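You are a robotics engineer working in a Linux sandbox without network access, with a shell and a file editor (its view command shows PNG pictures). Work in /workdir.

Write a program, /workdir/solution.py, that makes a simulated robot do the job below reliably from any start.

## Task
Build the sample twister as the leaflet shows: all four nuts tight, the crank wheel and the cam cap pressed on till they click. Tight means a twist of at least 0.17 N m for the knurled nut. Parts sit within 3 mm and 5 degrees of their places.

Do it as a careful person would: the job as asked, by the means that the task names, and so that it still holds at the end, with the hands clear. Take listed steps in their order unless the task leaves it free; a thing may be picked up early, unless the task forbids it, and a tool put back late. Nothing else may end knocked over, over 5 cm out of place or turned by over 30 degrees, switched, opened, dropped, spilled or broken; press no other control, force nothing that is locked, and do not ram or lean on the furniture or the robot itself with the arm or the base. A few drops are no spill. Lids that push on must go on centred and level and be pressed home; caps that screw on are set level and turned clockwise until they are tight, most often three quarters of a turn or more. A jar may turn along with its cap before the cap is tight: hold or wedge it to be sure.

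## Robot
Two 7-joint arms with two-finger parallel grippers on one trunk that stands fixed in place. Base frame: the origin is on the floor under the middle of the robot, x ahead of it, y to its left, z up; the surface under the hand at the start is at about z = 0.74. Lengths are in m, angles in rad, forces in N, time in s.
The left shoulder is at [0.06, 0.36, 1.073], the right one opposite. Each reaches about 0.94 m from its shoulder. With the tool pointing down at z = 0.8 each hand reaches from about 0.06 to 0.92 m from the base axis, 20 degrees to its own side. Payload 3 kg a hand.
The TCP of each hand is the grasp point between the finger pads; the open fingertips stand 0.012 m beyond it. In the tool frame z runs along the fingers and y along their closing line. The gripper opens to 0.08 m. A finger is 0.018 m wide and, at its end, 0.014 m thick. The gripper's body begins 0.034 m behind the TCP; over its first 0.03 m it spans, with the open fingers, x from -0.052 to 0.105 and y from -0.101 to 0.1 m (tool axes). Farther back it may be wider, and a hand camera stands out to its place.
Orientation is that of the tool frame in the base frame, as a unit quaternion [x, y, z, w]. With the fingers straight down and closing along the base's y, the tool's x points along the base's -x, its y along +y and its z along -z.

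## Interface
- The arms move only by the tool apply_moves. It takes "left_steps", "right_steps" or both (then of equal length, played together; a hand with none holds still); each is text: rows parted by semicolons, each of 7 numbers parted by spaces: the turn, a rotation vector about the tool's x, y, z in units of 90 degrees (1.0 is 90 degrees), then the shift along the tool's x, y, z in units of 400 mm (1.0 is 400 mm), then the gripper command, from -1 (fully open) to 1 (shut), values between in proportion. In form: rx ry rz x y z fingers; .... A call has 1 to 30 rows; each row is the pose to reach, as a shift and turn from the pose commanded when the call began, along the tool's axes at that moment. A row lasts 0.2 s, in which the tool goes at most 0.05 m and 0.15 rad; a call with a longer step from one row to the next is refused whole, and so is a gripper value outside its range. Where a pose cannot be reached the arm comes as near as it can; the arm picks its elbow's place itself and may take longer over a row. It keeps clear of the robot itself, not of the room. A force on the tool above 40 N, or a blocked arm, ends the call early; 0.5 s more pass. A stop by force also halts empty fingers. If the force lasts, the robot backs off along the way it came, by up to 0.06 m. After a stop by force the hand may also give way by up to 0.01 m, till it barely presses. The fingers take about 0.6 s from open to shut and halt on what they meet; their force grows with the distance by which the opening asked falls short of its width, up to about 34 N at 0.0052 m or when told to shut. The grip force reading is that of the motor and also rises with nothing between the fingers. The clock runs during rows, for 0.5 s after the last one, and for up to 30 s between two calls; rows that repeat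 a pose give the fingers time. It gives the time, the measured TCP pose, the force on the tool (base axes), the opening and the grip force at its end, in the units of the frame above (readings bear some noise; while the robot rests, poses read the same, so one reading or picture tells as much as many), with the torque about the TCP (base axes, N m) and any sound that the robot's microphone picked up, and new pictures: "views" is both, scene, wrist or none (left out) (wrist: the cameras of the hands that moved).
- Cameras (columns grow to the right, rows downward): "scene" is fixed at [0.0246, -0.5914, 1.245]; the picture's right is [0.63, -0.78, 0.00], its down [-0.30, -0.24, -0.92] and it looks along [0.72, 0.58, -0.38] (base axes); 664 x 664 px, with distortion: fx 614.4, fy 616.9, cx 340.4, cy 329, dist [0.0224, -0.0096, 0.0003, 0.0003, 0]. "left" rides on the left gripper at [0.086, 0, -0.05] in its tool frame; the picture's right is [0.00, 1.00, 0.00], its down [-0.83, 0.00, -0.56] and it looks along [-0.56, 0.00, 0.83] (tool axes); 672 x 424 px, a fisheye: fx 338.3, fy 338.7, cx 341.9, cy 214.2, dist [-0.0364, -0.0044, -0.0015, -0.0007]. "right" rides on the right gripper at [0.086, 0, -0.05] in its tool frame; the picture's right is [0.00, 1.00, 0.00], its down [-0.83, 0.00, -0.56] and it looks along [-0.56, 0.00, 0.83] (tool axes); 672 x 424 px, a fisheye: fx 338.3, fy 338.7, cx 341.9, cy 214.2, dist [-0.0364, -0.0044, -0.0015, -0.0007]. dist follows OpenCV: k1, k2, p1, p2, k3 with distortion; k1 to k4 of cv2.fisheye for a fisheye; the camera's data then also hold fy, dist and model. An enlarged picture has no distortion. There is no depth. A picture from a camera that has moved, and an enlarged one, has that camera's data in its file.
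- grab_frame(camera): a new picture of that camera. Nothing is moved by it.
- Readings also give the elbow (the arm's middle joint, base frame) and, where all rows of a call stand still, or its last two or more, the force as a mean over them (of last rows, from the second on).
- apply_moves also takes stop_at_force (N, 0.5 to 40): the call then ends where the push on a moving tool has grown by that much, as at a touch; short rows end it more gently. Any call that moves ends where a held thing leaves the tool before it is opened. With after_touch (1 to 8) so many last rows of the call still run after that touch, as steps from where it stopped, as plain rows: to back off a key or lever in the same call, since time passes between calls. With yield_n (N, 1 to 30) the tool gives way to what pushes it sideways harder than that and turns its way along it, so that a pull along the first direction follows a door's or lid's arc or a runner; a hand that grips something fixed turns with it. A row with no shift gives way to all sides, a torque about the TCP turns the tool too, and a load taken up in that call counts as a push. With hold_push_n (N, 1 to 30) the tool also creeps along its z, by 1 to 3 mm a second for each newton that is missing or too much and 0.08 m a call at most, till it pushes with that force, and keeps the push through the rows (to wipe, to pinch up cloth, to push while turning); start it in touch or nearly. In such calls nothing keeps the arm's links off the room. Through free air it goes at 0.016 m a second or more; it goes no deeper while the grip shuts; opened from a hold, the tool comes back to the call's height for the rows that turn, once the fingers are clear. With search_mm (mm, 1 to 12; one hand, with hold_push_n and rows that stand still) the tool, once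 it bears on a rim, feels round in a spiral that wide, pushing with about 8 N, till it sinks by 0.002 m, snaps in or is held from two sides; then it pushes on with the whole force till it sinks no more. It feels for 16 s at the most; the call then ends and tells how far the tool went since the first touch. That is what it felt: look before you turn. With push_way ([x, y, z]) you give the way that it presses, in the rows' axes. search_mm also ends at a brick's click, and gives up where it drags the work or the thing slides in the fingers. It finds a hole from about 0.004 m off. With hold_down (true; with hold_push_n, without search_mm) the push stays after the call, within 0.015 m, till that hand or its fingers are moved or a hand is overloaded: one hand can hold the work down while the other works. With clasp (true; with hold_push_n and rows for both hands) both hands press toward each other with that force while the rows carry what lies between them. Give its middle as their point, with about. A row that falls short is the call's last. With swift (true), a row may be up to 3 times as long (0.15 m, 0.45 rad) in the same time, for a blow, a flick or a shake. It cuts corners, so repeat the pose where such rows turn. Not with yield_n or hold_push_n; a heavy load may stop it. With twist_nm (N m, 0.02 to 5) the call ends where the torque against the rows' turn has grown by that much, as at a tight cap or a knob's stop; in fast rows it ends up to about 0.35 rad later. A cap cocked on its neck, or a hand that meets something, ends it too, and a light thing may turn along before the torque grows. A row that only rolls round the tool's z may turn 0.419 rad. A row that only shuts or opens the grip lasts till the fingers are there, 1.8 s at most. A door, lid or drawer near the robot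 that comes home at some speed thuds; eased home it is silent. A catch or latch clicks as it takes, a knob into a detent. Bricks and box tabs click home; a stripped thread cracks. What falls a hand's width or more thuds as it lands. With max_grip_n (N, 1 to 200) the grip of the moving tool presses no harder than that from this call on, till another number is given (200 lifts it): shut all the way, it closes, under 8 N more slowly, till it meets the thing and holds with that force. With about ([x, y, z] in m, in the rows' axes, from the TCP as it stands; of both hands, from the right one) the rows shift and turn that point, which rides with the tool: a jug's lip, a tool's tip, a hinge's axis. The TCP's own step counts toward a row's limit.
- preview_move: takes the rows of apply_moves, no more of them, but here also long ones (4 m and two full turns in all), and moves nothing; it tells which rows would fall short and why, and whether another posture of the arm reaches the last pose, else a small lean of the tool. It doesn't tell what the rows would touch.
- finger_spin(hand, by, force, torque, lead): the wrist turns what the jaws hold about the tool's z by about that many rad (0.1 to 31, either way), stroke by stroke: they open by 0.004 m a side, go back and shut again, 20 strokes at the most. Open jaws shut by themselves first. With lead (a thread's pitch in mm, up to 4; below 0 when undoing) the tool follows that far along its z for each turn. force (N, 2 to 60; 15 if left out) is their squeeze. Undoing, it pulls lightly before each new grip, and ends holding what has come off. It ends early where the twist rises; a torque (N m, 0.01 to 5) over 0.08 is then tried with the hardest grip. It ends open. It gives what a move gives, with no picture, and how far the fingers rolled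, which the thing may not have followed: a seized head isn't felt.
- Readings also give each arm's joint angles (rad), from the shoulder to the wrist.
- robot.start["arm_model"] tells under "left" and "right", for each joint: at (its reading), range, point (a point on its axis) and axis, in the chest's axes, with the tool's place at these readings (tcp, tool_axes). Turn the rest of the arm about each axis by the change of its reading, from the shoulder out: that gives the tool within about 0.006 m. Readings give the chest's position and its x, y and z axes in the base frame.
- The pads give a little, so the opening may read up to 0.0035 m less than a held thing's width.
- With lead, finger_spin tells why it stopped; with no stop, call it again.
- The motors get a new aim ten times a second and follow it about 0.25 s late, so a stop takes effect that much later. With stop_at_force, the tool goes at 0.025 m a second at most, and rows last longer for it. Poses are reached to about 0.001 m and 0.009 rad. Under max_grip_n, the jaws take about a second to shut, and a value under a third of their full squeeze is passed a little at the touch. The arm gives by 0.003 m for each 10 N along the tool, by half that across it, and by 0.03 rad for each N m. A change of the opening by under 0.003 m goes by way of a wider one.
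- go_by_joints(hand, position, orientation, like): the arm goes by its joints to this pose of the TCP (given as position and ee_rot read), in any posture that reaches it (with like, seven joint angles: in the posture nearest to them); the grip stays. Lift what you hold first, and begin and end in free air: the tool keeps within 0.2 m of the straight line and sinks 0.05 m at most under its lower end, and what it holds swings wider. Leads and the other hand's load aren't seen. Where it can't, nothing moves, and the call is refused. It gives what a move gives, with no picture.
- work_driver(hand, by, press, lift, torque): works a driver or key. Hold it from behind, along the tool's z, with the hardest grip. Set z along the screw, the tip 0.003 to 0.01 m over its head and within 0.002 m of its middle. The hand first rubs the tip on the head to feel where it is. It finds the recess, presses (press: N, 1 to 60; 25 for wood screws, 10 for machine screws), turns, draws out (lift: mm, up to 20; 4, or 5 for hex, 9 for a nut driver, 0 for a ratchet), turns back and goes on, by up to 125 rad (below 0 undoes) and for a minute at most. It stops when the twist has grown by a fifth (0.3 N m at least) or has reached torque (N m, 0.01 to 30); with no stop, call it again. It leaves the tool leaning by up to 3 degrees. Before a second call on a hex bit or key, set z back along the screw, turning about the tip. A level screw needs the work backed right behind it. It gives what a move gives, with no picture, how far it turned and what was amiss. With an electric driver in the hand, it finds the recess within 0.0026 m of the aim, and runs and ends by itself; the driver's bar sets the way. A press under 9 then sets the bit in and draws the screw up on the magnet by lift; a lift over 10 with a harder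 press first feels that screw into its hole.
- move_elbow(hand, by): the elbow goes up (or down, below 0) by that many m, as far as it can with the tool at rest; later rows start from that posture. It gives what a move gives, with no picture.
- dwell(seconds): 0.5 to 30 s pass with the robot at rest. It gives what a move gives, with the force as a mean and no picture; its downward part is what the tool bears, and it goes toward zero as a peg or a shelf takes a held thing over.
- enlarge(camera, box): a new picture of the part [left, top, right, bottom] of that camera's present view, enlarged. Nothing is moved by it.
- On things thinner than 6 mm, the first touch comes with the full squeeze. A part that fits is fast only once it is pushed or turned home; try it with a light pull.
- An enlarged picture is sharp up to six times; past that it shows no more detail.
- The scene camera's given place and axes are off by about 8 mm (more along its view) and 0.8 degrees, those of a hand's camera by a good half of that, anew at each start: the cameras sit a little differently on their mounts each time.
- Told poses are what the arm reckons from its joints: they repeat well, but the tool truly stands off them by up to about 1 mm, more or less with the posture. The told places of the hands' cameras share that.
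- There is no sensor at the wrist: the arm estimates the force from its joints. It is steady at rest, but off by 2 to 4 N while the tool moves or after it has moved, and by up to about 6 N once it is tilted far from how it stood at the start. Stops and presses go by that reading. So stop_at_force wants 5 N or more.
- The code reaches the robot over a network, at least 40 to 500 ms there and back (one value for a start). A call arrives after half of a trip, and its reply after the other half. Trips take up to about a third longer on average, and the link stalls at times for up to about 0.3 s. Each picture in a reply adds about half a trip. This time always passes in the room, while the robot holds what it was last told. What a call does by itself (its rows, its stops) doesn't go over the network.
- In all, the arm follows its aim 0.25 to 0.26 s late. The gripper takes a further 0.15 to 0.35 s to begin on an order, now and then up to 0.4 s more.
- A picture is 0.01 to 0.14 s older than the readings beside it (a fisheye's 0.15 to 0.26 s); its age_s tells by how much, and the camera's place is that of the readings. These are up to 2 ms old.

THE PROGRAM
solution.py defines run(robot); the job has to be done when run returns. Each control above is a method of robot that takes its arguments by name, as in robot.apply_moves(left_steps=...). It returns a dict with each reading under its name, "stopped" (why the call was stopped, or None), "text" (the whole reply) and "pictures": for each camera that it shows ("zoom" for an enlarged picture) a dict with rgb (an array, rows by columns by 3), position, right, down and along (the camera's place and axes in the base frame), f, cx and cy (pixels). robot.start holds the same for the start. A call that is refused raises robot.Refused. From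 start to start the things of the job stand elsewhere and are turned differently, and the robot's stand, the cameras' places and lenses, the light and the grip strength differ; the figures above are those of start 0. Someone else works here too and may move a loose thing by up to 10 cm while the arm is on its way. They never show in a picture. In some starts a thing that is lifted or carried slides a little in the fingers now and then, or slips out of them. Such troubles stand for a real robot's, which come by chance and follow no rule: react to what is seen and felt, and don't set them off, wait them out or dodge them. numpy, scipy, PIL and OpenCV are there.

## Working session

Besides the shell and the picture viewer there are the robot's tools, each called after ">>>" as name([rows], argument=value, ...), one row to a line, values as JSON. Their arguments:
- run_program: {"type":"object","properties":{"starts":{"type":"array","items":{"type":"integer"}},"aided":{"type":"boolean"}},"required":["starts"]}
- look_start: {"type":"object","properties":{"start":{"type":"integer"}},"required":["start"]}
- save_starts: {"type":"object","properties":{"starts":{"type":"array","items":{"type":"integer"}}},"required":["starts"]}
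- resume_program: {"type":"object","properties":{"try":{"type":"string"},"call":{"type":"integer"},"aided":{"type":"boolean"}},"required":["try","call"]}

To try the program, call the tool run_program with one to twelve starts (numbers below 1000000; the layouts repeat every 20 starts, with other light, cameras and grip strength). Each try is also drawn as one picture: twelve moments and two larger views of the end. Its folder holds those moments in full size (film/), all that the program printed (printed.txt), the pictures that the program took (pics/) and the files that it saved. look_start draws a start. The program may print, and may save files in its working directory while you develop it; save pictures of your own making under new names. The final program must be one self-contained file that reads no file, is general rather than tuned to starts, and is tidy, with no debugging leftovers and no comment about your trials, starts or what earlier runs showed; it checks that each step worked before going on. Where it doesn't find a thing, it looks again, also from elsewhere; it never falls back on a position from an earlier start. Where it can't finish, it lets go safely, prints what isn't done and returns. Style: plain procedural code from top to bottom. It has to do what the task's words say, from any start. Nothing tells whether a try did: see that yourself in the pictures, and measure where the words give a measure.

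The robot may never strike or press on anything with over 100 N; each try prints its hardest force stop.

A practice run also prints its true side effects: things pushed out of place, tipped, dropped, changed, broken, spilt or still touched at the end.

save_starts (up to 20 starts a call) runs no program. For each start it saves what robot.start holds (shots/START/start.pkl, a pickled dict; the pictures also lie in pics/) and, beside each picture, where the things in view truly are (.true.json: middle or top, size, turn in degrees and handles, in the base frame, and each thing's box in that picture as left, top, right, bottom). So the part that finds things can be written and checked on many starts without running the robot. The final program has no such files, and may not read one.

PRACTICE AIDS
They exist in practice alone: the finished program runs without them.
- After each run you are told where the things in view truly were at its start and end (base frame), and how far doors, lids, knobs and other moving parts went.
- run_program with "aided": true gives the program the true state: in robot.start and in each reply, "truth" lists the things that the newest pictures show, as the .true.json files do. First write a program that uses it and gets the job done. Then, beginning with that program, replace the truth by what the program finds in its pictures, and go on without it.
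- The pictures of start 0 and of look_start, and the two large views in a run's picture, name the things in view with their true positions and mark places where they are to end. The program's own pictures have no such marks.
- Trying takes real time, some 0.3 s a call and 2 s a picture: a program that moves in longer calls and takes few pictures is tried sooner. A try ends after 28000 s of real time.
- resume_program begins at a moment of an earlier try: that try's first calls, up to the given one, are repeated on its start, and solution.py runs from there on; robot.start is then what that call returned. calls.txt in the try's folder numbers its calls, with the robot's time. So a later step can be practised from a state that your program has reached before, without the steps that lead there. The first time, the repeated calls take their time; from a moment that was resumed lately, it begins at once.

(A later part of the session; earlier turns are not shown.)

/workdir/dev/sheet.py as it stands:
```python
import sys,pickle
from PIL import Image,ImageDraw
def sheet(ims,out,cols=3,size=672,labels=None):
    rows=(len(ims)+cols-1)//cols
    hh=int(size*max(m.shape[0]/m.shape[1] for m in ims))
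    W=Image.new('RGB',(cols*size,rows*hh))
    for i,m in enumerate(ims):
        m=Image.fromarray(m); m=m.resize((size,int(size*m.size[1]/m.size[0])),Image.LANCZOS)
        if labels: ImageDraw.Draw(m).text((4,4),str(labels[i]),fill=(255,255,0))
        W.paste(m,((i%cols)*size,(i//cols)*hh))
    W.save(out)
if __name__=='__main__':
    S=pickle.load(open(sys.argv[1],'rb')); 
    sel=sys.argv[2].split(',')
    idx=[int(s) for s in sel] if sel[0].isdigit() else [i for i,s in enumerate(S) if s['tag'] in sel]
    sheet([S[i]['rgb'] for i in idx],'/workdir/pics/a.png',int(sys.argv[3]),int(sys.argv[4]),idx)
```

```bash
cd /workdir && cat dev/geo.py && cat dev/dims.py && cat dev/dims.json
```

```text
import numpy as np, cv2
from scipy.spatial.transform import Rotation as Rot
def pose(p=(0,0,0),R=None):
    T=np.eye(4); T[:3,3]=p
    if R is not None: T[:3,:3]=R
    return T
def rot(ax,a): return Rot.from_euler(ax,a,degrees=True).as_matrix()
def twist(v): return pose(v[:3],Rot.from_rotvec(np.radians(v[3:])).as_matrix())
def app(T,P): return P@T[:3,:3].T+T[:3,3]
inv=np.linalg.inv
def box(x0,x1,y0,y1,z0,z1): return ('box',np.array([x0,y0,z0],float),np.array([x1,y1,z1],float),0)
def rod(a,b,r): return ('rod',np.array(a,float),np.array(b,float),r)
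def side(a,b,r): return ('side',np.array(a,float),np.array(b,float),r)
def rim(c,n,r): return ('rim',np.array(c,float),np.array(n,float),r)
def line(a,b): return ('line',np.array(a,float),np.array(b,float),0)
def rect(x0,x1,y0,y1,z): return [line((x0,y0,z),(x1,y0,z)),line((x1,y0,z),(x1,y1,z)),line((x1,y1,z),(x0,y1,z)),line((x0,y1,z),(x0,y0,z))]
def across(n):
    u=np.cross(n,[0,0,1.] if abs(n[2])<0.9 else [1.,0,0]); u/=np.linalg.norm(u); return u,np.cross(n,u)
def outline(edges,eye,N=14):
    P=[];D=[];I=[]
    def seg(a,b):
        t=(np.arange(N)+0.5)/N*0.84+0.08
        P.append(a+t[:,None]*(b-a)); D.append(np.tile((b-a)/np.linalg.norm(b-a),(N,1)))
    def circ(c,n,r):
        u,v=across(n); t=np.arange(2*N)[:,None]*np.pi/N
        P.append(c+r*(np.cos(t)*u+np.sin(t)*v)); D.append(np.cos(t)*v-np.sin(t)*u)
    for k,a,b,r in edges:
        if k=='line': seg(a,b)
        elif k=='rim': circ(a,b,r)
        elif k=='box':
            for i in range(3):
                j,l=(i+1)%3,(i+2)%3
                for s in (a,b):
                    for t in (a,b):
                        p=a.copy(); p[j]=s[j]; p[l]=t[l]; q=p.copy(); q[i]=b[i]; seg(p,q)
        else:
            n=(b-a)/np.linalg.norm(b-a); w=eye-a-n*((eye-a)@n); d=np.linalg.norm(w); w/=d
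            c=min(r/d,0.99)
            for s in (1,-1):
                o=r*(c*w+s*np.sqrt(1-c*c)*np.cross(n,w)); seg(a+o,b+o)
            if k=='rod': circ(a,n,r); circ(b,n,r)
    return np.vstack(P),np.vstack(D)
def hidden(solids,P,eye,m=0.25):
    V=eye-P; L=np.linalg.norm(V,axis=1); V=V/L[:,None]; V[np.abs(V)<1e-9]=1e-9
    out=np.zeros(len(P),bool)
    for k,a,b,r in solids:
        if k=='box':
            t0=(a+m-P)/V; t1=(b-m-P)/V
            lo=np.minimum(t0,t1).max(1); hi=np.maximum(t0,t1).min(1)
        elif k in('rod','side'):
            H=np.linalg.norm(b-a); n=(b-a)/H; s=(P-a)@n; v=V@n; v[np.abs(v)<1e-9]=1e-9
            p=P-a-s[:,None]*n; w=V-v[:,None]*n
            A=(w*w).sum(1)+1e-12; B=(p*w).sum(1); C=(p*p).sum(1)-(r-m)**2; q=B*B-A*C
            sq=np.sqrt(np.maximum(q,0)); t0=(m-s)/v; t1=(H-m-s)/v
            lo=np.maximum((-B-sq)/A,np.minimum(t0,t1)); hi=np.minimum((-B+sq)/A,np.maximum(t0,t1)); hi[q<=0]=-1
        else: continue
        out|=(hi>np.maximum(lo,0))&(lo<L)
    return out
def project(pic,C):
    if 'dist' in pic and pic.get('model')=='fisheye':
        r=np.hypot(C[:,0],C[:,1])+1e-9; th=np.arctan2(r,C[:,2]); k=pic['dist']; t2=th*th
        s=th*(1+t2*(k[0]+t2*(k[1]+t2*(k[2]+t2*k[3]))))/r
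    else: s=1/np.maximum(C[:,2],1e-3)
    return np.c_[pic['cx']+pic['f']*s*C[:,0],pic['cy']+pic.get('fy',pic['f'])*s*C[:,1]]
def told(pic):
    U,_,Vt=np.linalg.svd(np.c_[pic['right'],pic['down'],pic['along']])
    return pose(np.array(pic['position'])*1000,U@Vt)
def prep(pic):
    if 'img' not in pic: pic['img']=cv2.GaussianBlur(np.sqrt(pic['rgb'].astype(np.float32)+4)*16,(0,0),1.0)
    return pic['img']
def find_edges(pic,uv,nrm,reach):
    img=prep(pic); k=np.arange(-reach-1,reach+2,dtype=np.float32); tan=np.c_[-nrm[:,1],nrm[:,0]]
    prof=0
    for s in (-2,0,2):
        X=(uv+s*tan)[:,None,:]+k[None,:,None]*nrm[:,None,:]
        prof=prof+cv2.remap(img,X[...,0].astype(np.float32),X[...,1].astype(np.float32),cv2.INTER_LINEAR,borderMode=cv2.BORDER_REPLICATE)/3
    g=np.linalg.norm(prof[:,2:]-prof[:,:-2],axis=2)/2; k=k[1:-1]
    peak=np.zeros_like(g,bool); peak[:,1:-1]=(g[:,1:-1]>=g[:,2:])&(g[:,1:-1]>g[:,:-2])
    sc=np.where(peak,np.sqrt(g)*np.exp(-0.5*(k/(0.7*reach))**2),0); i=np.clip(sc.argmax(1),1,len(k)-2); j=np.arange(len(g))
    a,b,c=g[j,i-1],g[j,i],g[j,i+1]
    off=k[i]+np.clip(0.5*(a-c)/np.minimum(a-2*b+c,-1e-6),-0.5,0.5)
    return off,np.where(sc[j,i]>0,b,0)
import pickle,sys,json
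from geo import *
from scipy.optimize import least_squares
from sheet import sheet
X,Y,Z=np.eye(3)
def m_bed(d):
    h=d['h']
    s=[box(-145,145,-52,52,0,h),box(d['ex0'],d['ex1'],d['ay0'],d['by1'],h,d['rh']),box(d['ex1'],d['rx'],d['ay0'],d['ay1'],h,d['rh']),box(d['ex1'],d['rx'],d['by0'],d['by1'],h,d['rh']),
       box(d['ax0'],d['ax1'],-d['cw'],d['cw'],h,d['ah']),box(d['cx'],d['ax0'],-d['cw'],-d['ci'],h,d['ch']),box(d['cx'],d['ax0'],d['ci'],d['cw'],h,d['ch'])]
    e=list(s)
    for x in (d['s0'],d['s1']):
        for y in (-d['sy'],d['sy']):
            s.append(rod((x,y,h),(x,y,95),d['sr'])); e+= [side((x,y,h),(x,y,78),d['sr']),side((x,y,84),(x,y,93),d['sr']),rim((x,y,d['st']),Z,d['tr']),rim((x,y,d['th']),Z,d['sr'])]
    return s,e
def m_block(d):
    w,l,h=d['w'],d['l'],d['h']
    s=[box(-w,w,-l,l,0,h)]
    e=rect(-w,w,-l,-d['n'],h)+rect(-w,w,d['n'],l,h)+rect(-w,w,-l,l,0)+[line((x,y,0),(x,y,h)) for x in(-w,w) for y in(-l,l)]+[rim((0,y,h),Z,d['hr']) for y in(-d['sy'],d['sy'])]
    return s,e
def m_cover(d):
    w,l,h=d['w'],d['l'],d['h']
    s=[box(-w,w,-l,l,0,h)]
    return s,s+[rim((0,y,h),Z,d['hr']) for y in(-d['sy'],d['sy'])]
def m_nut(d):
    s=[rod((0,0,d['b']),(0,0,d['h']-0.8),d['r'])]
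    return s,s+[rim((0,0,d['h']),Z,d['hr'])]
def m_cap(d):
    s=[rod((0,0,0),(0,0,d['h1']),d['r'])]
    return s,s+[rim((0,0,d['h']),Z,d['tr'])]
def m_jaw(d):
    s=[box(-d['l'],d['l'],-d['w'],d['w'],0,d['h'])]; return s,s
def m_lever(d):
    s=[rod((0,0,0),(0,0,d['h']),d['r']),rod((0,-d['y0'],d['z']),(0,-d['y1'],d['z']),d['hr']),side((0,-15,d['z']),(0,-d['y0'],d['z']),d['nr'])]
    return s,s+[rim((d['ox'],d['oy'],d['h']),Z,d['br'])]
def m_slide(d):
    h=d['h']
    s=[box(-d['l'],d['l'],-d['w'],d['w'],0,h),box(d['jx0'],d['jx1'],d['jy0'],d['jy1'],h,d['jh']),box(-d['px'],d['px'],d['py0'],d['py1'],h,d['ph']),
       box(-d['px'],-d['qx'],d['qy'],d['jy0'],h,d['qh']),box(d['qx'],d['px'],d['qy'],d['jy0'],h,d['qh']),rod((d['x'],d['y'],h),(d['x'],d['y'],d['wh']),d['wr']),rod((d['x'],d['y'],h),(d['x'],d['y'],d['t1']),d['r'])]
    return s,s+[rim((d['x'],d['y'],d['t']),Z,d['tr'])]
def m_shaft(d):
    z=d['z']; R=lambda a,b,r: rod((a,0,z),(b,0,z),r)
    s=[R(d['a'],d['b'],d['r']),R(d['b'],d['e'],d['er']),R(-d['b1'],-d['b0'],d['br']),R(d['b0'],d['b1'],d['br']),R(-d['f1'],-d['f0'],d['fr']),R(d['f0'],d['f1'],d['fr'])]
    return s,s
def m_wheel(d):
    z=d['z']
    s=[rod((0,0,z),(d['t'],0,z),d['r']),rod((d['t'],0,z),(d['ht'],0,z),d['hr']),rod((d['t'],d['ky'],d['kz']),(d['kl'],d['ky'],d['kz']),d['kr'])]
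    return s,s+[rim((0,0,z),X,d['br'])]
def m_spring(d):
    s=[rod((-d['l'],0,d['z']),(d['l'],0,d['z']),d['r'])]; return s,s
P={
'bed':(m_bed,[826,53,740,-104],dict(h=12,ex0=-138.5,ex1=-130.5,ay0=-49.5,ay1=-41.5,by0=17.7,by1=25.7,rx=-53,rh=22,ax0=-17,ax1=-5,cw=14.5,ci=11,cx=-53,ah=36,ch=22,s0=60,s1=125,sy=30,sr=3,st=96,tr=1.9,th=81)),
'slide':(m_slide,[656,310,749,-90],dict(l=37.5,w=29,h=36,jx0=-30,jx1=37.5,jy0=12,jy1=29,jh=54,px=30,py0=-6,py1=-3,ph=38,qx=25.7,qy=-1.5,qh=41,x=0,y=-18,wh=39,wr=9,t1=64,t=65,r=4,tr=3)),
'jaw':(m_jaw,[746,310,749,-90],dict(l=25,w=6.5,h=16)),
'cap':(m_cap,[821,310,749,-90],dict(r=9,h1=14,h=16,tr=7)),
'lever':(m_lever,[806.5,425,749,-90],dict(r=15,h=14,y0=26,y1=66,z=7,hr=7,nr=4.5,ox=0,oy=0,br=4.8)),
'spring':(m_spring,[647,435,749,-90],dict(l=16,z=10,r=10)),
'block':(m_block,[721,-242,749,-90],dict(w=10,l=42,h=44,n=13,hr=3.4,sy=30)),
'cover':(m_cover,[828,-242,749,-90],dict(w=10,l=42,h=22,hr=3.4,sy=30)),
'nut':(m_nut,[731,-307,749,-90],dict(b=5,h=16,r=12.4,hr=3.5)),
'shaft':(m_shaft,[631,-268.5,749,-90],dict(z=15.5,a=-64,b=62,e=77.5,r=7,er=4,b0=24,b1=42,br=12.5,f0=18,f1=22,fr=15.5)),
'wheel':(m_wheel,[749,-363,749,-90],dict(z=29,t=14,r=29,ht=17,hr=8,ky=0,kz=9,kl=44,kr=5.5,br=4.5)),
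}
try:
    st=json.load(open('dims.json'))
except: st={'cam':{'left':[0]*6,'right':[0]*6},'obj':{}}
for k in P:
    if k not in st['obj']: st['obj'][k]={'p':list(P[k][1]),'d':dict(P[k][2])}
S=pickle.load(open('/workdir/runs/004_start0/shots.pkl','rb'))
last=None;vid=-1
for s_ in S:
    if last is None or np.abs(last-s_['tcp']).max()>1e-3: vid+=1
    last=s_['tcp']; s_['vid']=str(vid)
st.setdefault('view',{str(i):[0]*6 for i in range(vid+1)})
for h in st['cam']:
    if len(st['cam'][h])==6: st['cam'][h].append(0)
def name(s): return 'bed' if s['tag'].startswith('bed') else s['tag']
def Tobj(k,st): p=st['obj'][k]['p']; return pose(p[:3],rot('z',p[3]))
def view(s,st):
    k=name(s); c=st['cam'][s['hand']]; v=st['view'][s['vid']]; M=inv(pose(v[:3])@told(s)@twist([0,0,0,*(np.array(v[3:])*0.1)])@twist(c[:6]))@Tobj(k,st); eye=inv(M)[:3,3]; M=np.diag([1+c[6]/100,1+c[6]/100,1,1])@M
    so,ed=P[k][0](st['obj'][k]['d']); p,d=outline(ed,eye); return M,eye,so,p,d
def match(s,st,reach):
    M,eye,so,p,d=view(s,st); uv=project(s,app(M,p)); t=project(s,app(M,p+0.1*d))-uv; t/=np.linalg.norm(t,axis=1)[:,None]+1e-9; n=np.c_[-t[:,1],t[:,0]]
    ok=~hidden(so,p,eye)&(uv>5).all(1)&(uv<667).all(1)
    sc=s['f']/np.median(app(M,p)[:,2])
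    off,g=find_edges(s,uv,n,max(3,int(reach*sc))); good=ok&(g>2.0)
    return dict(s=s,ok=ok,good=good,uv=uv,q=uv+off[:,None]*n,n=n,sc=sc,g=g)
def getset(st,keys,x=None):
    out=[]
    for i,k in enumerate(keys):
        c=st[k[0]][k[1]] if k[0] in('cam','view') else st['obj'][k[0]]['p' if isinstance(k[1],int) else 'd']; j=k[-1]
        if x is not None: c[j]=float(x[i])
        out.append(c[j])
    return np.array(out,float)
VP=[10.0]
def fit(objs,keys,reaches,prior=0.3):
    V=[s for s in S if name(s) in objs]
    for reach in reaches:
        ms=[match(s,st,reach) for s in V]; x0=getset(st,keys)
        def res(m):
            M,eye,so,p,d=view(m['s'],st); g=m['good']
            return ((project(m['s'],app(M,p[g]))-m['q'][g])*m['n'][g]).sum(1)/m['sc']
        r0=[res(m) for m in ms]; r=np.concatenate(r0); J=np.zeros((len(r),len(keys)))
        for i,k in enumerate(keys):
            x=x0.copy(); x[i]+=0.01; getset(st,keys,x)
            J[:,i]=(np.concatenate([res(m) if (k[0]==name(m['s']) or (k[0]=='cam' and k[1]==m['s']['hand']) or (k[0]=='view' and k[1]==m['s']['vid'])) else q for m,q in zip(ms,r0)])-r)/0.01
        dx=np.zeros(len(keys))
        for it in range(10):
            e=r+J@dx; w=1/(1+(e/(0.25*reach))**2)**2
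            pv=np.array([VP[0] if k[0]=='view' else 0 for k in keys]); dx=-np.linalg.solve((J.T*w)@J+np.diag(prior+pv),(J.T*w)@r+pv*x0)
        getset(st,keys,x0+dx)
    print(objs,'n',len(r),'med',np.median(np.abs(r+J@dx)).round(3))
def show(objs,idx=None,size=450,cols=4):
    ims=[]
    for i,s in enumerate(S):
        if name(s) in objs and (idx is None or i in idx):
            m=match(s,st,0.6); im=s['rgb'].copy()
            for u,g in zip(m['uv'][m['ok']],m['good'][m['ok']]): cv2.circle(im,tuple(int(v*16) for v in u),24,(0,255,0) if g else (255,0,0),-1,cv2.LINE_AA,4)
            ims.append(im)
    sheet(ims,'/workdir/pics/a.png',cols,size)
def save(): json.dump(st,open('dims.json','w'))
def pr(k): print(k,np.round(st['obj'][k]['p'],2),{a:round(b,2) for a,b in st['obj'][k]['d'].items()})
CK=lambda h:[('cam',h,i) for i in range(6)]
PK=lambda k,i=(0,1,3):[(k,j) for j in i]
DK=lambda k,skip=():[(k,j) for j in P[k][2] if j not in skip]

def VK(h): return [('view',v,i) for v in sorted({s['vid'] for s in S if s['hand']==h and s['tag']!='leaflet'}) for i in range(6)]
{"cam": {"left": [-0.8867033088509537, 2.0861307383884826, -11.775667081952054, -0.2948176573996919, -0.19182749074515684, 0.22455606641943127, -0.28048132458851716], "right": [2.427976172284651, 4.088452124670747, -9.899428350538946, -0.24685565764726827, -0.4206188106260368, -0.381710893409364, 0.1421892427484896]}, "obj": {"bed": {"p": [825.4032404676276, 53.291773756138156, 740, -104.0858271697191], "d": {"h": 15.057259099373647, "ex0": -138.96933622552874, "ex1": -130.8942606090814, "ay0": -48.412877657987956, "ay1": -40.75958633986016, "by0": 18.67366876193882, "by1": 26.07899557002823, "rx": -53.18237336429481, "rh": 25.849295873605282, "ax0": -16.989565588642893, "ax1": -5.704659675563186, "cw": 14.461049637745004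, "ci": 10.746471136063048, "cx": -53.3069826630438, "ah": 38.918377740744006, "ch": 22.927626519230092, "s0": 59.72035826369805, "s1": 125.20989482227809, "sy": 29.720031986330206, "sr": 3.0059890563016345, "st": 95.73446822865947, "tr": 1.9465921534091888, "th": 81.73232595616932}}, "slide": {"p": [654.3724560381377, 309.8415107361871, 749, -90.18414490189001], "d": {"l": 37.349586976024355, "w": 28.627012354031578, "h": 35.517032321729644, "jx0": -30.017888976555536, "jx1": 37.18981940904565, "jy0": 11.484410898657405, "jy1": 28.98097805827837, "jh": 51.22326158418703, "px": 30.391660842155076, "py0": -6.589579655265716, "py1": -3.677081133984895, "ph": 38.49835962781414, "qx": 26.079242406038983, "qy": -2.056599684361403, "qh": 40.73700953038946, "x": 0.04841627771477567, "y": -18.623627556972423, "wh": 39.12165975340517, "wr": 9.031235174453316, "t1": 64.04308932393668, "t": 65.37364222993843, "r": 4.031363797146594, "tr": 2.82711995988288}}, "jaw": {"p": [744.9370368995131, 309.42057215865833, 749, -90.32128428505706], "d": {"l": 24.73567773071824, "w": 6.160797685415605, "h": 15.50492752432544}}, "cap": {"p": [820.6014009929436, 309.2916807882117, 749, -90], "d": {"r": 8.929789946391024, "h1": 13.51684084747151, "h": 15.61822241093998, "tr": 7.029439541240307}}, "lever": {"p": [805.784734254277, 425.09897417251705, 749, -90.24040734343126], "d": {"r": 15.02853572532477, "h": 13.340760460344304, "y0": 26.101394149366843, "y1": 66.38298401677991, "z": 7.10708941939798, "hr": 6.959514905918542, "nr": 4.511247448089585, "ox": 0.020246463914094005, "oy": -0.07078579814703759, "br": 4.278538252217673}}, "spring": {"p": [645.6968564739353, 435.2891752043682, 749, -90.26969809047475], "d": {"l": 15.742380871885887, "z": 9.474787114888173, "r": 9.54354695818964}}, "block":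 {"p": [720.7792612309304, -241.5975202377812, 749, -89.96732783729416], "d": {"w": 9.951345616367528, "l": 42.06209268071443, "h": 44.00661551168403, "n": 13.348004392102075, "hr": 3.4199564501784714, "sy": 30.05966125815703}}, "cover": {"p": [828.0401551357572, -241.49065390571653, 749, -89.95228179396275], "d": {"w": 9.949441559311602, "l": 41.944375446054735, "h": 21.837406562036318, "hr": 3.4079031279623595, "sy": 30.037642642572266}}, "nut": {"p": [730.7693820463732, -306.73804181459076, 749, -90], "d": {"b": 5.538606762068547, "h": 15.432647800520066, "r": 12.179491576941036, "hr": 3.2580944394170723}}, "shaft": {"p": [630.1836741169504, -269.3121215219561, 749, -90.01106989412385], "d": {"z": 14.997846140353644, "a": -64.83367613381758, "b": 62.04125837133056, "e": 76.90009279623338, "r": 7.120763766251424, "er": 3.3042204324908035, "b0": 23.483852483722664, "b1": 41.59707760136366, "br": 12.960942528970792, "f0": 17.98693173854645, "f1": 21.689095617915633, "fr": 15.410352257333386}}, "wheel": {"p": [749.1414439418827, -363.75493254766803, 749, -89.98613674538585], "d": {"z": 29.171104334764017, "t": 12.510026098711537, "r": 29.087782728665402, "ht": 17.338530044179823, "hr": 7.093671995941795, "ky": 0.19754448248422554, "kz": 9.212131199232964, "kl": 43.449549872854895, "kr": 4.836907518797298, "br": 4.1653565219491595}}}, "view": {"0": [0, 0, 0, 0, 0, 0], "1": [0.07576110062576745, -0.002199099822734531, -0.07750864057679319, 0.018260090075365103, -0.020985180125889832, 0.019958111571777896], "2": [-0.050443486550196405, 0.07363353454536421, -0.011397551493909327, -0.01885793640082637, 0.050266677404654035, -0.07065159450903569], "3": [0.023620221481396884, -0.06814424338541934, -0.02551590545462782, -0.031380488843401194, -0.012018913431336061, 0.1428055657638697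], "4": [-0.29929364341311165, 0.13901976594243995, -0.10469957802281148, 0.1434145650515997, 0.12420465936662325, -0.10573405219527535], "5": [0.09335530996271259, -0.17590410545288424, 0.22211881389411794, -0.0906658652847722, -0.11832158051603031, -0.013741417051734364], "6": [0.15737838807166468, 0.035287633160496705, 0.11496196155493567, 0.0008119429344336888, 0.02631802795481093, 0.015170064022140287], "7": [-0.09457727865689373, 0.043276583530507215, -0.09674862143232683, 0.05763036844361626, -0.03223678037667371, 0.0005013981473667875], "8": [0.10576893301754378, 0.1534479825868422, 0.1386929707833259, -0.06860713592080973, 0.10262798198603922, -0.011385860405599007], "9": [-0.06569800248816582, -0.1920239742531264, 0.01139465849345567, -0.010638878334632604, -0.11992655447201171, 0.023115205217111887], "10": [0.08055793065157629, 0.1308204534195858, 0.012929240726571404, -0.0242620753187245, 0.07481162292946777, -0.0039442871601464155], "11": [0.23164392152248425, -0.12210913921092134, -0.05531607594944069, 0.04887041146509042, -0.13923489309093123, 0.021628525646940473], "12": [0.17344682077185172, -0.046598405742399755, 0.14424174874103832, -0.054051105172846906, 0.05041732919075844, 0.016368654726382187], "13": [-0.4342219070470484, 0.1542291611004193, -0.08539602331519056, 0.18738796203306984, 0.06047262857944946, 0.010138303431043352], "14": [-0.09346452772113324, -0.16457418953848507, 0.15161344354590273, -0.09860759970485383, -0.07517158008685061, 0.017321074779817088], "15": [0.042279668492017704, 0.04834724888545512, 0.16269424960412798, -0.09581630251599146, 0.02673523212542212, -0.052609094706887266], "16": [0.041030843658608075, -0.17731203902073137, -0.053317041256159825, 0.017498660863896984, -0.06067262020357206, 0.051883077526402366], "17": [-0.055853148099293995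, -0.02556050519789893, -0.01727195968275443, 0.034164586922903736, -0.004364520541714106, -0.034495290049299285], "18": [0.06932924026708603, 0.19825857341800177, 0.018215584297734323, -0.015190305262670345, 0.06695827728218746, -0.026285283558708]}}
```

```bash
cd /workdir && ls pics runs/004_start0 runs/004_start0/pics | head -60; ls shots/0 shots/0/pics; cat shots/0/pics/000_left.true.json | head -80; cat dev/sheet.py; cat dev/exp.py
```

```text
pics:
a.png
b.png

runs/004_start0:
calls.txt
film
film.png
pics
printed.txt
shots.pkl
solution.py

runs/004_start0/pics:
000_left.json
000_left.png
000_right.json
000_right.png
000_scene.json
000_scene.png
002_zoom.json
002_zoom.png
003_zoom.json
003_zoom.png
004_zoom.json
004_zoom.png
007_zoom.json
007_zoom.png
008_zoom.json
008_zoom.png
009_zoom.json
009_zoom.png
010_zoom.json
010_zoom.png
011_zoom.json
011_zoom.png
013_zoom.json
013_zoom.png
015_zoom.json
015_zoom.png
016_zoom.json
016_zoom.png
017_zoom.json
017_zoom.png
018_zoom.json
018_zoom.png
021_zoom.json
021_zoom.png
022_zoom.json
022_zoom.png
023_zoom.json
023_zoom.png
024_zoom.json
024_zoom.png
025_zoom.json
025_zoom.png
027_zoom.json
027_zoom.png
029_zoom.json
029_zoom.png
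shots/0:
pics
start.pkl

shots/0/pics:
000_left.json
000_left.png
000_left.true.json
000_right.json
000_right.png
000_right.true.json
000_scene.json
000_scene.png
000_scene.true.json
{"time_s": 0.0, "things": [{"name": "twister bed", "centre": [0.826, 0.053, 0.788], "size": [0.29, 0.104, 0.096], "yaw": -104.0, "tilt": 0, "foot_top_z": [0.74, 0.836], "box": [126, 208, 313, 305]}, {"name": "bearing block", "centre": [0.721, -0.187, 0.771], "size": [0.02, 0.084, 0.044], "yaw": -90.0, "tilt": 0, "foot_top_z": [0.749, 0.793], "box": [66, 179, 103, 236]}, {"name": "bearing cover", "centre": [0.828, -0.187, 0.76], "size": [0.02, 0.084, 0.022], "yaw": -90.0, "tilt": 0, "foot_top_z": [0.749, 0.771], "box": [94, 231, 123, 274]}, {"name": "bearing block", "centre": [0.721, -0.242, 0.771], "size": [0.02, 0.084, 0.044], "yaw": -90.0, "tilt": 0, "foot_top_z": [0.749, 0.793], "box": [48, 181, 79, 235]}, {"name": "bearing cover", "centre": [0.828, -0.242, 0.76], "size": [0.02, 0.084, 0.022], "yaw": -90.0, "tilt": 0, "foot_top_z": [0.749, 0.771], "box": [75, 231, 104, 272]}, {"name": "twister shaft", "centre": [0.631, -0.262, 0.764], "size": [0.031, 0.031, 0.168], "yaw": 0.0, "tilt": 90, "foot_top_z": [0.749, 0.78], "box": [23, 149, 74, 176]}, {"name": "tailstock slide", "centre": [0.656, 0.31, 0.781], "size": [0.075, 0.058, 0.065], "yaw": -90.0, "tilt": 0, "foot_top_z": [0.749, 0.814], "box": [358, 134, 426, 195]}, {"name": "tailstock spring", "centre": [0.647, 0.435, 0.759], "size": [0.02, 0.02, 0.035], "yaw": 180.0, "tilt": 90, "foot_top_z": [0.748, 0.77], "box": [469, 147, 495, 163]}, {"name": "brass jaw", "centre": [0.746, 0.31, 0.757], "size": [0.05, 0.013, 0.016], "yaw": -90.0, "tilt": 0, "foot_top_z": [0.749, 0.765], "box": [366, 210, 403, 223]}, {"name": "cam lever", "centre": [0.781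, 0.425, 0.756], "size": [0.03, 0.081, 0.014], "yaw": -90.0, "tilt": 0, "foot_top_z": [0.749, 0.763], "box": [443, 210, 467, 258]}, {"name": "knurled nut", "centre": [0.846, -0.307, 0.757], "size": [0.025, 0.025, 0.016], "yaw": -90.0, "tilt": 0, "foot_top_z": [0.749, 0.765], "box": [68, 250, 79, 262]}, {"name": "knurled nut", "centre": [0.794, -0.307, 0.757], "size": [0.025, 0.025, 0.016], "yaw": -90.0, "tilt": 0, "foot_top_z": [0.749, 0.765], "box": [58, 229, 69, 243]}, {"name": "knurled nut", "centre": [0.846, -0.367, 0.757], "size": [0.025, 0.025, 0.016], "yaw": -90.0, "tilt": 0, "foot_top_z": [0.749, 0.765], "box": [53, 248, 63, 260]}, {"name": "knurled nut", "centre": [0.731, -0.307, 0.757], "size": [0.025, 0.025, 0.016], "yaw": -90.0, "tilt": 0, "foot_top_z": [0.749, 0.765], "box": [47, 202, 58, 216]}, {"name": "red crank wheel", "centre": [0.749, -0.385, 0.778], "size": [0.058, 0.058, 0.044], "yaw": 180.0, "tilt": 90, "foot_top_z": [0.748, 0.808], "box": [25, 208, 46, 238]}, {"name": "black cam cap", "centre": [0.821, 0.31, 0.757], "size": [0.018, 0.018, 0.016], "yaw": -90.0, "tilt": 0, "foot_top_z": [0.749, 0.764], "box": [375, 250, 387, 264]}]}import sys,pickle
from PIL import Image,ImageDraw
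def sheet(ims,out,cols=3,size=672,labels=None):
    rows=(len(ims)+cols-1)//cols
    hh=int(size*max(m.shape[0]/m.shape[1] for m in ims))
    W=Image.new('RGB',(cols*size,rows*hh))
    for i,m in enumerate(ims):
        m=Image.fromarray(m); m=m.resize((size,int(size*m.size[1]/m.size[0])),Image.LANCZOS)
        if labels: ImageDraw.Draw(m).text((4,4),str(labels[i]),fill=(255,255,0))
        W.paste(m,((i%cols)*size,(i//cols)*hh))
    W.save(out)
if __name__=='__main__':
    S=pickle.load(open(sys.argv[1],'rb')); 
    sel=sys.argv[2].split(',')
    idx=[int(s) for s in sel] if sel[0].isdigit() else [i for i,s in enumerate(S) if s['tag'] in sel]
    sheet([S[i]['rgb'] for i in idx],'/workdir/pics/a.png',int(sys.argv[3]),int(sys.argv[4]),idx)
def still(h): S['last']=S['robot'].dwell(seconds=0.6)
def bed():
    r=S['robot'].grab_frame(camera='scene')
    t=[t for t in r['truth'] if t['name']=='twister bed'][0]; print('   bed',t['centre'],t['yaw'],t['tilt']); return pose([t['centre'][0],t['centre'][1],0.74],Rz(t['yaw'])),t['yaw']
def run(robot):
    init(robot)
    B=pose([0.8254,0.0533,0.74],Rz(-104.1))
    a=(B@[-0.064,-0.0445,0.029,1])[:3]
    R=Rz(-104.1)@DOWN
    mv('left',pose(a+[-0.03,0,0.12],R)); grip('left',0.03); 
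    mv('left',pose(a+[0,0,0.03],R)); still('left'); report('left')
    move('left',pose(a,R),step=0.01,stop_at_force=8); report('left')
    grip('left',0.0,1); report('left'); snap('left','drag');zoom_scene(a,0.12)
    for i in range(3):
        T=tcp('left'); T[0,3]-=0.04; move('left',T,step=0.01); report('left'); bed()
    snap('left','drag');zoom_scene(tcp('left')[:3,3],0.12)
    grip('left',0.03,1); T=tcp('left'); T[2,3]+=0.08; mv('left',T); still('left')
    B,yaw=bed()
    a=(B@[-0.0115,0,0.030,1])[:3]
    R=Rz(yaw)@DOWN
    grip('left',0.045); mv('left',pose(a+[0,0,0.04],R)); still('left'); report('left')
    move('left',pose(a,R),step=0.01,stop_at_force=8); report('left')
    grip('left',0.0,1); report('left'); snap('left','drag');zoom_scene(a,0.12)
    for i in range(4):
        T=tcp('left'); T[2,3]+=0.005; move('left',T,step=0.01); still('left'); report('left'); bed()
    T=tcp('left'); T[2,3]=a[2]; move('left',T,step=0.01); still('left'); report('left'); bed()
    T=tcp('left'); T[0,3]-=0.04; move('left',T,step=0.01); report('left'); bed()
    T=tcp('left'); T[:3,:3]=Rz(10)@T[:3,:3]; move('left',T,turn=0.03); report('left'); bed()
    grip('left',0.045,1); T=tcp('left'); T[2,3]+=0.08; mv('left',T); still('left'); bed()
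    dump()
```

View /workdir/start0/pics/000_scene.png

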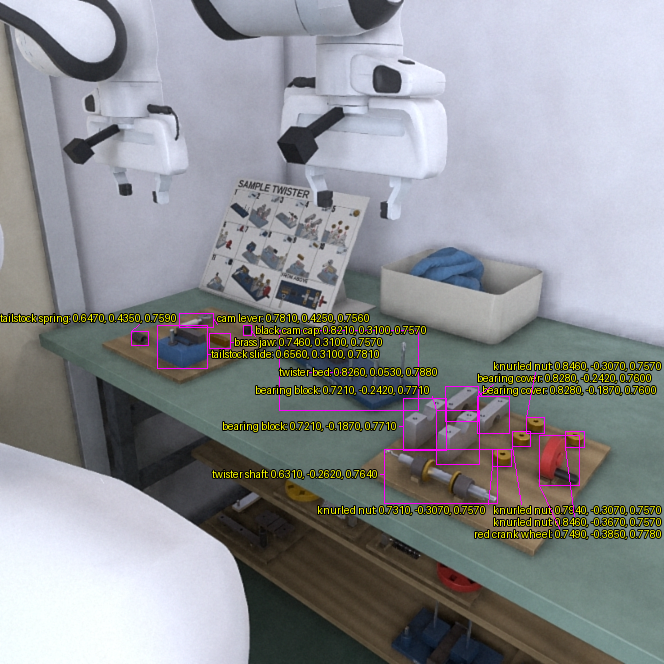

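View /workdir/start0/pics/000_right.png

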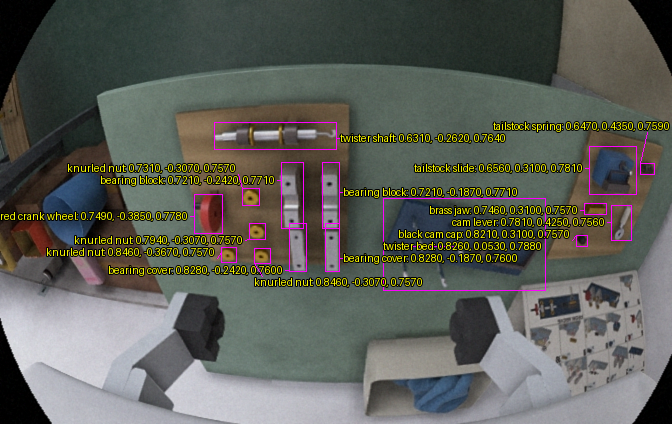

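View /workdir/start0/pics/000_left.png

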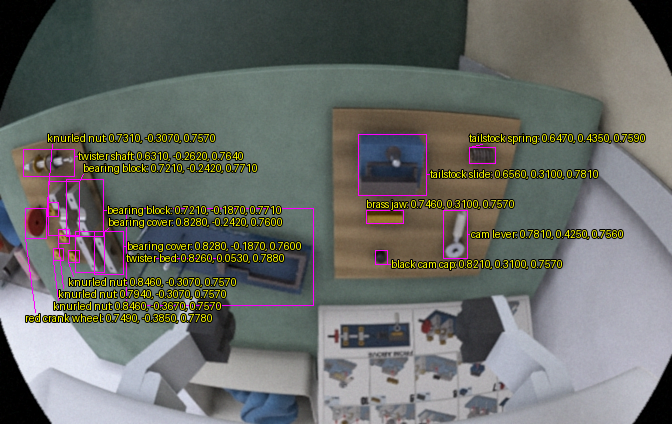

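```bash
cd /workdir && python3 -c "
import pickle
for r in ['002','003','004','005']:
    try:
        S=pickle.load(open(f'runs/{r}_start0/shots.pkl','rb'))
        print(r,[(i,s['tag']) for i,s in enumerate(S)])
    except Exception as e: print(r,e)
"
```

```text
002 [Errno 2] No such file or directory: 'runs/002_start0/shots.pkl'
003 [(0, 'leaflet'), (1, 'leaflet'), (2, 'leaflet'), (3, 'lboard'), (4, 'lboard'), (5, 'lboard'), (6, 'rboard'), (7, 'rboard'), (8, 'rboard'), (9, 'bed'), (10, 'bed'), (11, 'bed')]
004 [(0, 'leaflet'), (1, 'leaflet'), (2, 'leaflet'), (3, 'slide'), (4, 'spring'), (5, 'jaw'), (6, 'lever'), (7, 'cap'), (8, 'slide'), (9, 'spring'), (10, 'jaw'), (11, 'lever'), (12, 'cap'), (13, 'slide'), (14, 'spring'), (15, 'jaw'), (16, 'lever'), (17, 'cap'), (18, 'slide'), (19, 'spring'), (20, 'jaw'), (21, 'lever'), (22, 'cap'), (23, 'slide'), (24, 'spring'), (25, 'jaw'), (26, 'lever'), (27, 'cap'), (28, 'slide'), (29, 'spring'), (30, 'jaw'), (31, 'lever'), (32, 'cap'), (33, 'bedL'), (34, 'bedM'), (35, 'bed'), (36, 'bedL'), (37, 'bedM'), (38, 'bed'), (39, 'bedL'), (40, 'bedM'), (41, 'bed'), (42, 'block'), (43, 'cover'), (44, 'shaft'), (45, 'nut'), (46, 'wheel'), (47, 'block'), (48, 'cover'), (49, 'shaft'), (50, 'nut'), (51, 'wheel'), (52, 'block'), (53, 'cover'), (54, 'shaft'), (55, 'nut'), (56, 'wheel'), (57, 'block'), (58, 'cover'), (59, 'shaft'), (60, 'nut'), (61, 'wheel'), (62, 'block'), (63, 'cover'), (64, 'shaft'), (65, 'nut'), (66, 'wheel'), (67, 'block'), (68, 'cover'), (69, 'shaft'), (70, 'nut'), (71, 'wheel'), (72, 'bedR'), (73, 'bedL'), (74, 'bed'), (75, 'bedR'), (76, 'bedL'), (77, 'bed'), (78, 'bedR'), (79, 'bedL'), (80, 'bed')]
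005 [(0, 'own'), (1, 'ownL'), (2, 'own'), (3, 'ownL'), (4, 'own'), (5, 'ownL'), (6, 'grip'), (7, 'grip'), (8, 'grip'), (9, 'grip'), (10, 'grip'), (11, 'grip'), (12, 'drag'), (13, 'scene'), (14, 'drag'), (15, 'scene'), (16, 'drag'), (17, 'scene'), (18, 'drag')]
```

```bash
cd /workdir && python3 dev/sheet.py runs/004_start0/shots.pkl 0,1,2 3 672 && cp pics/a.png pics/leaf.png && python3 dev/sheet.py runs/004_start0/shots.pkl 3,13,23,4,19,6,7,33,34,44,54,46,56,66,45,47 4 420
```

```text
(no output)
```

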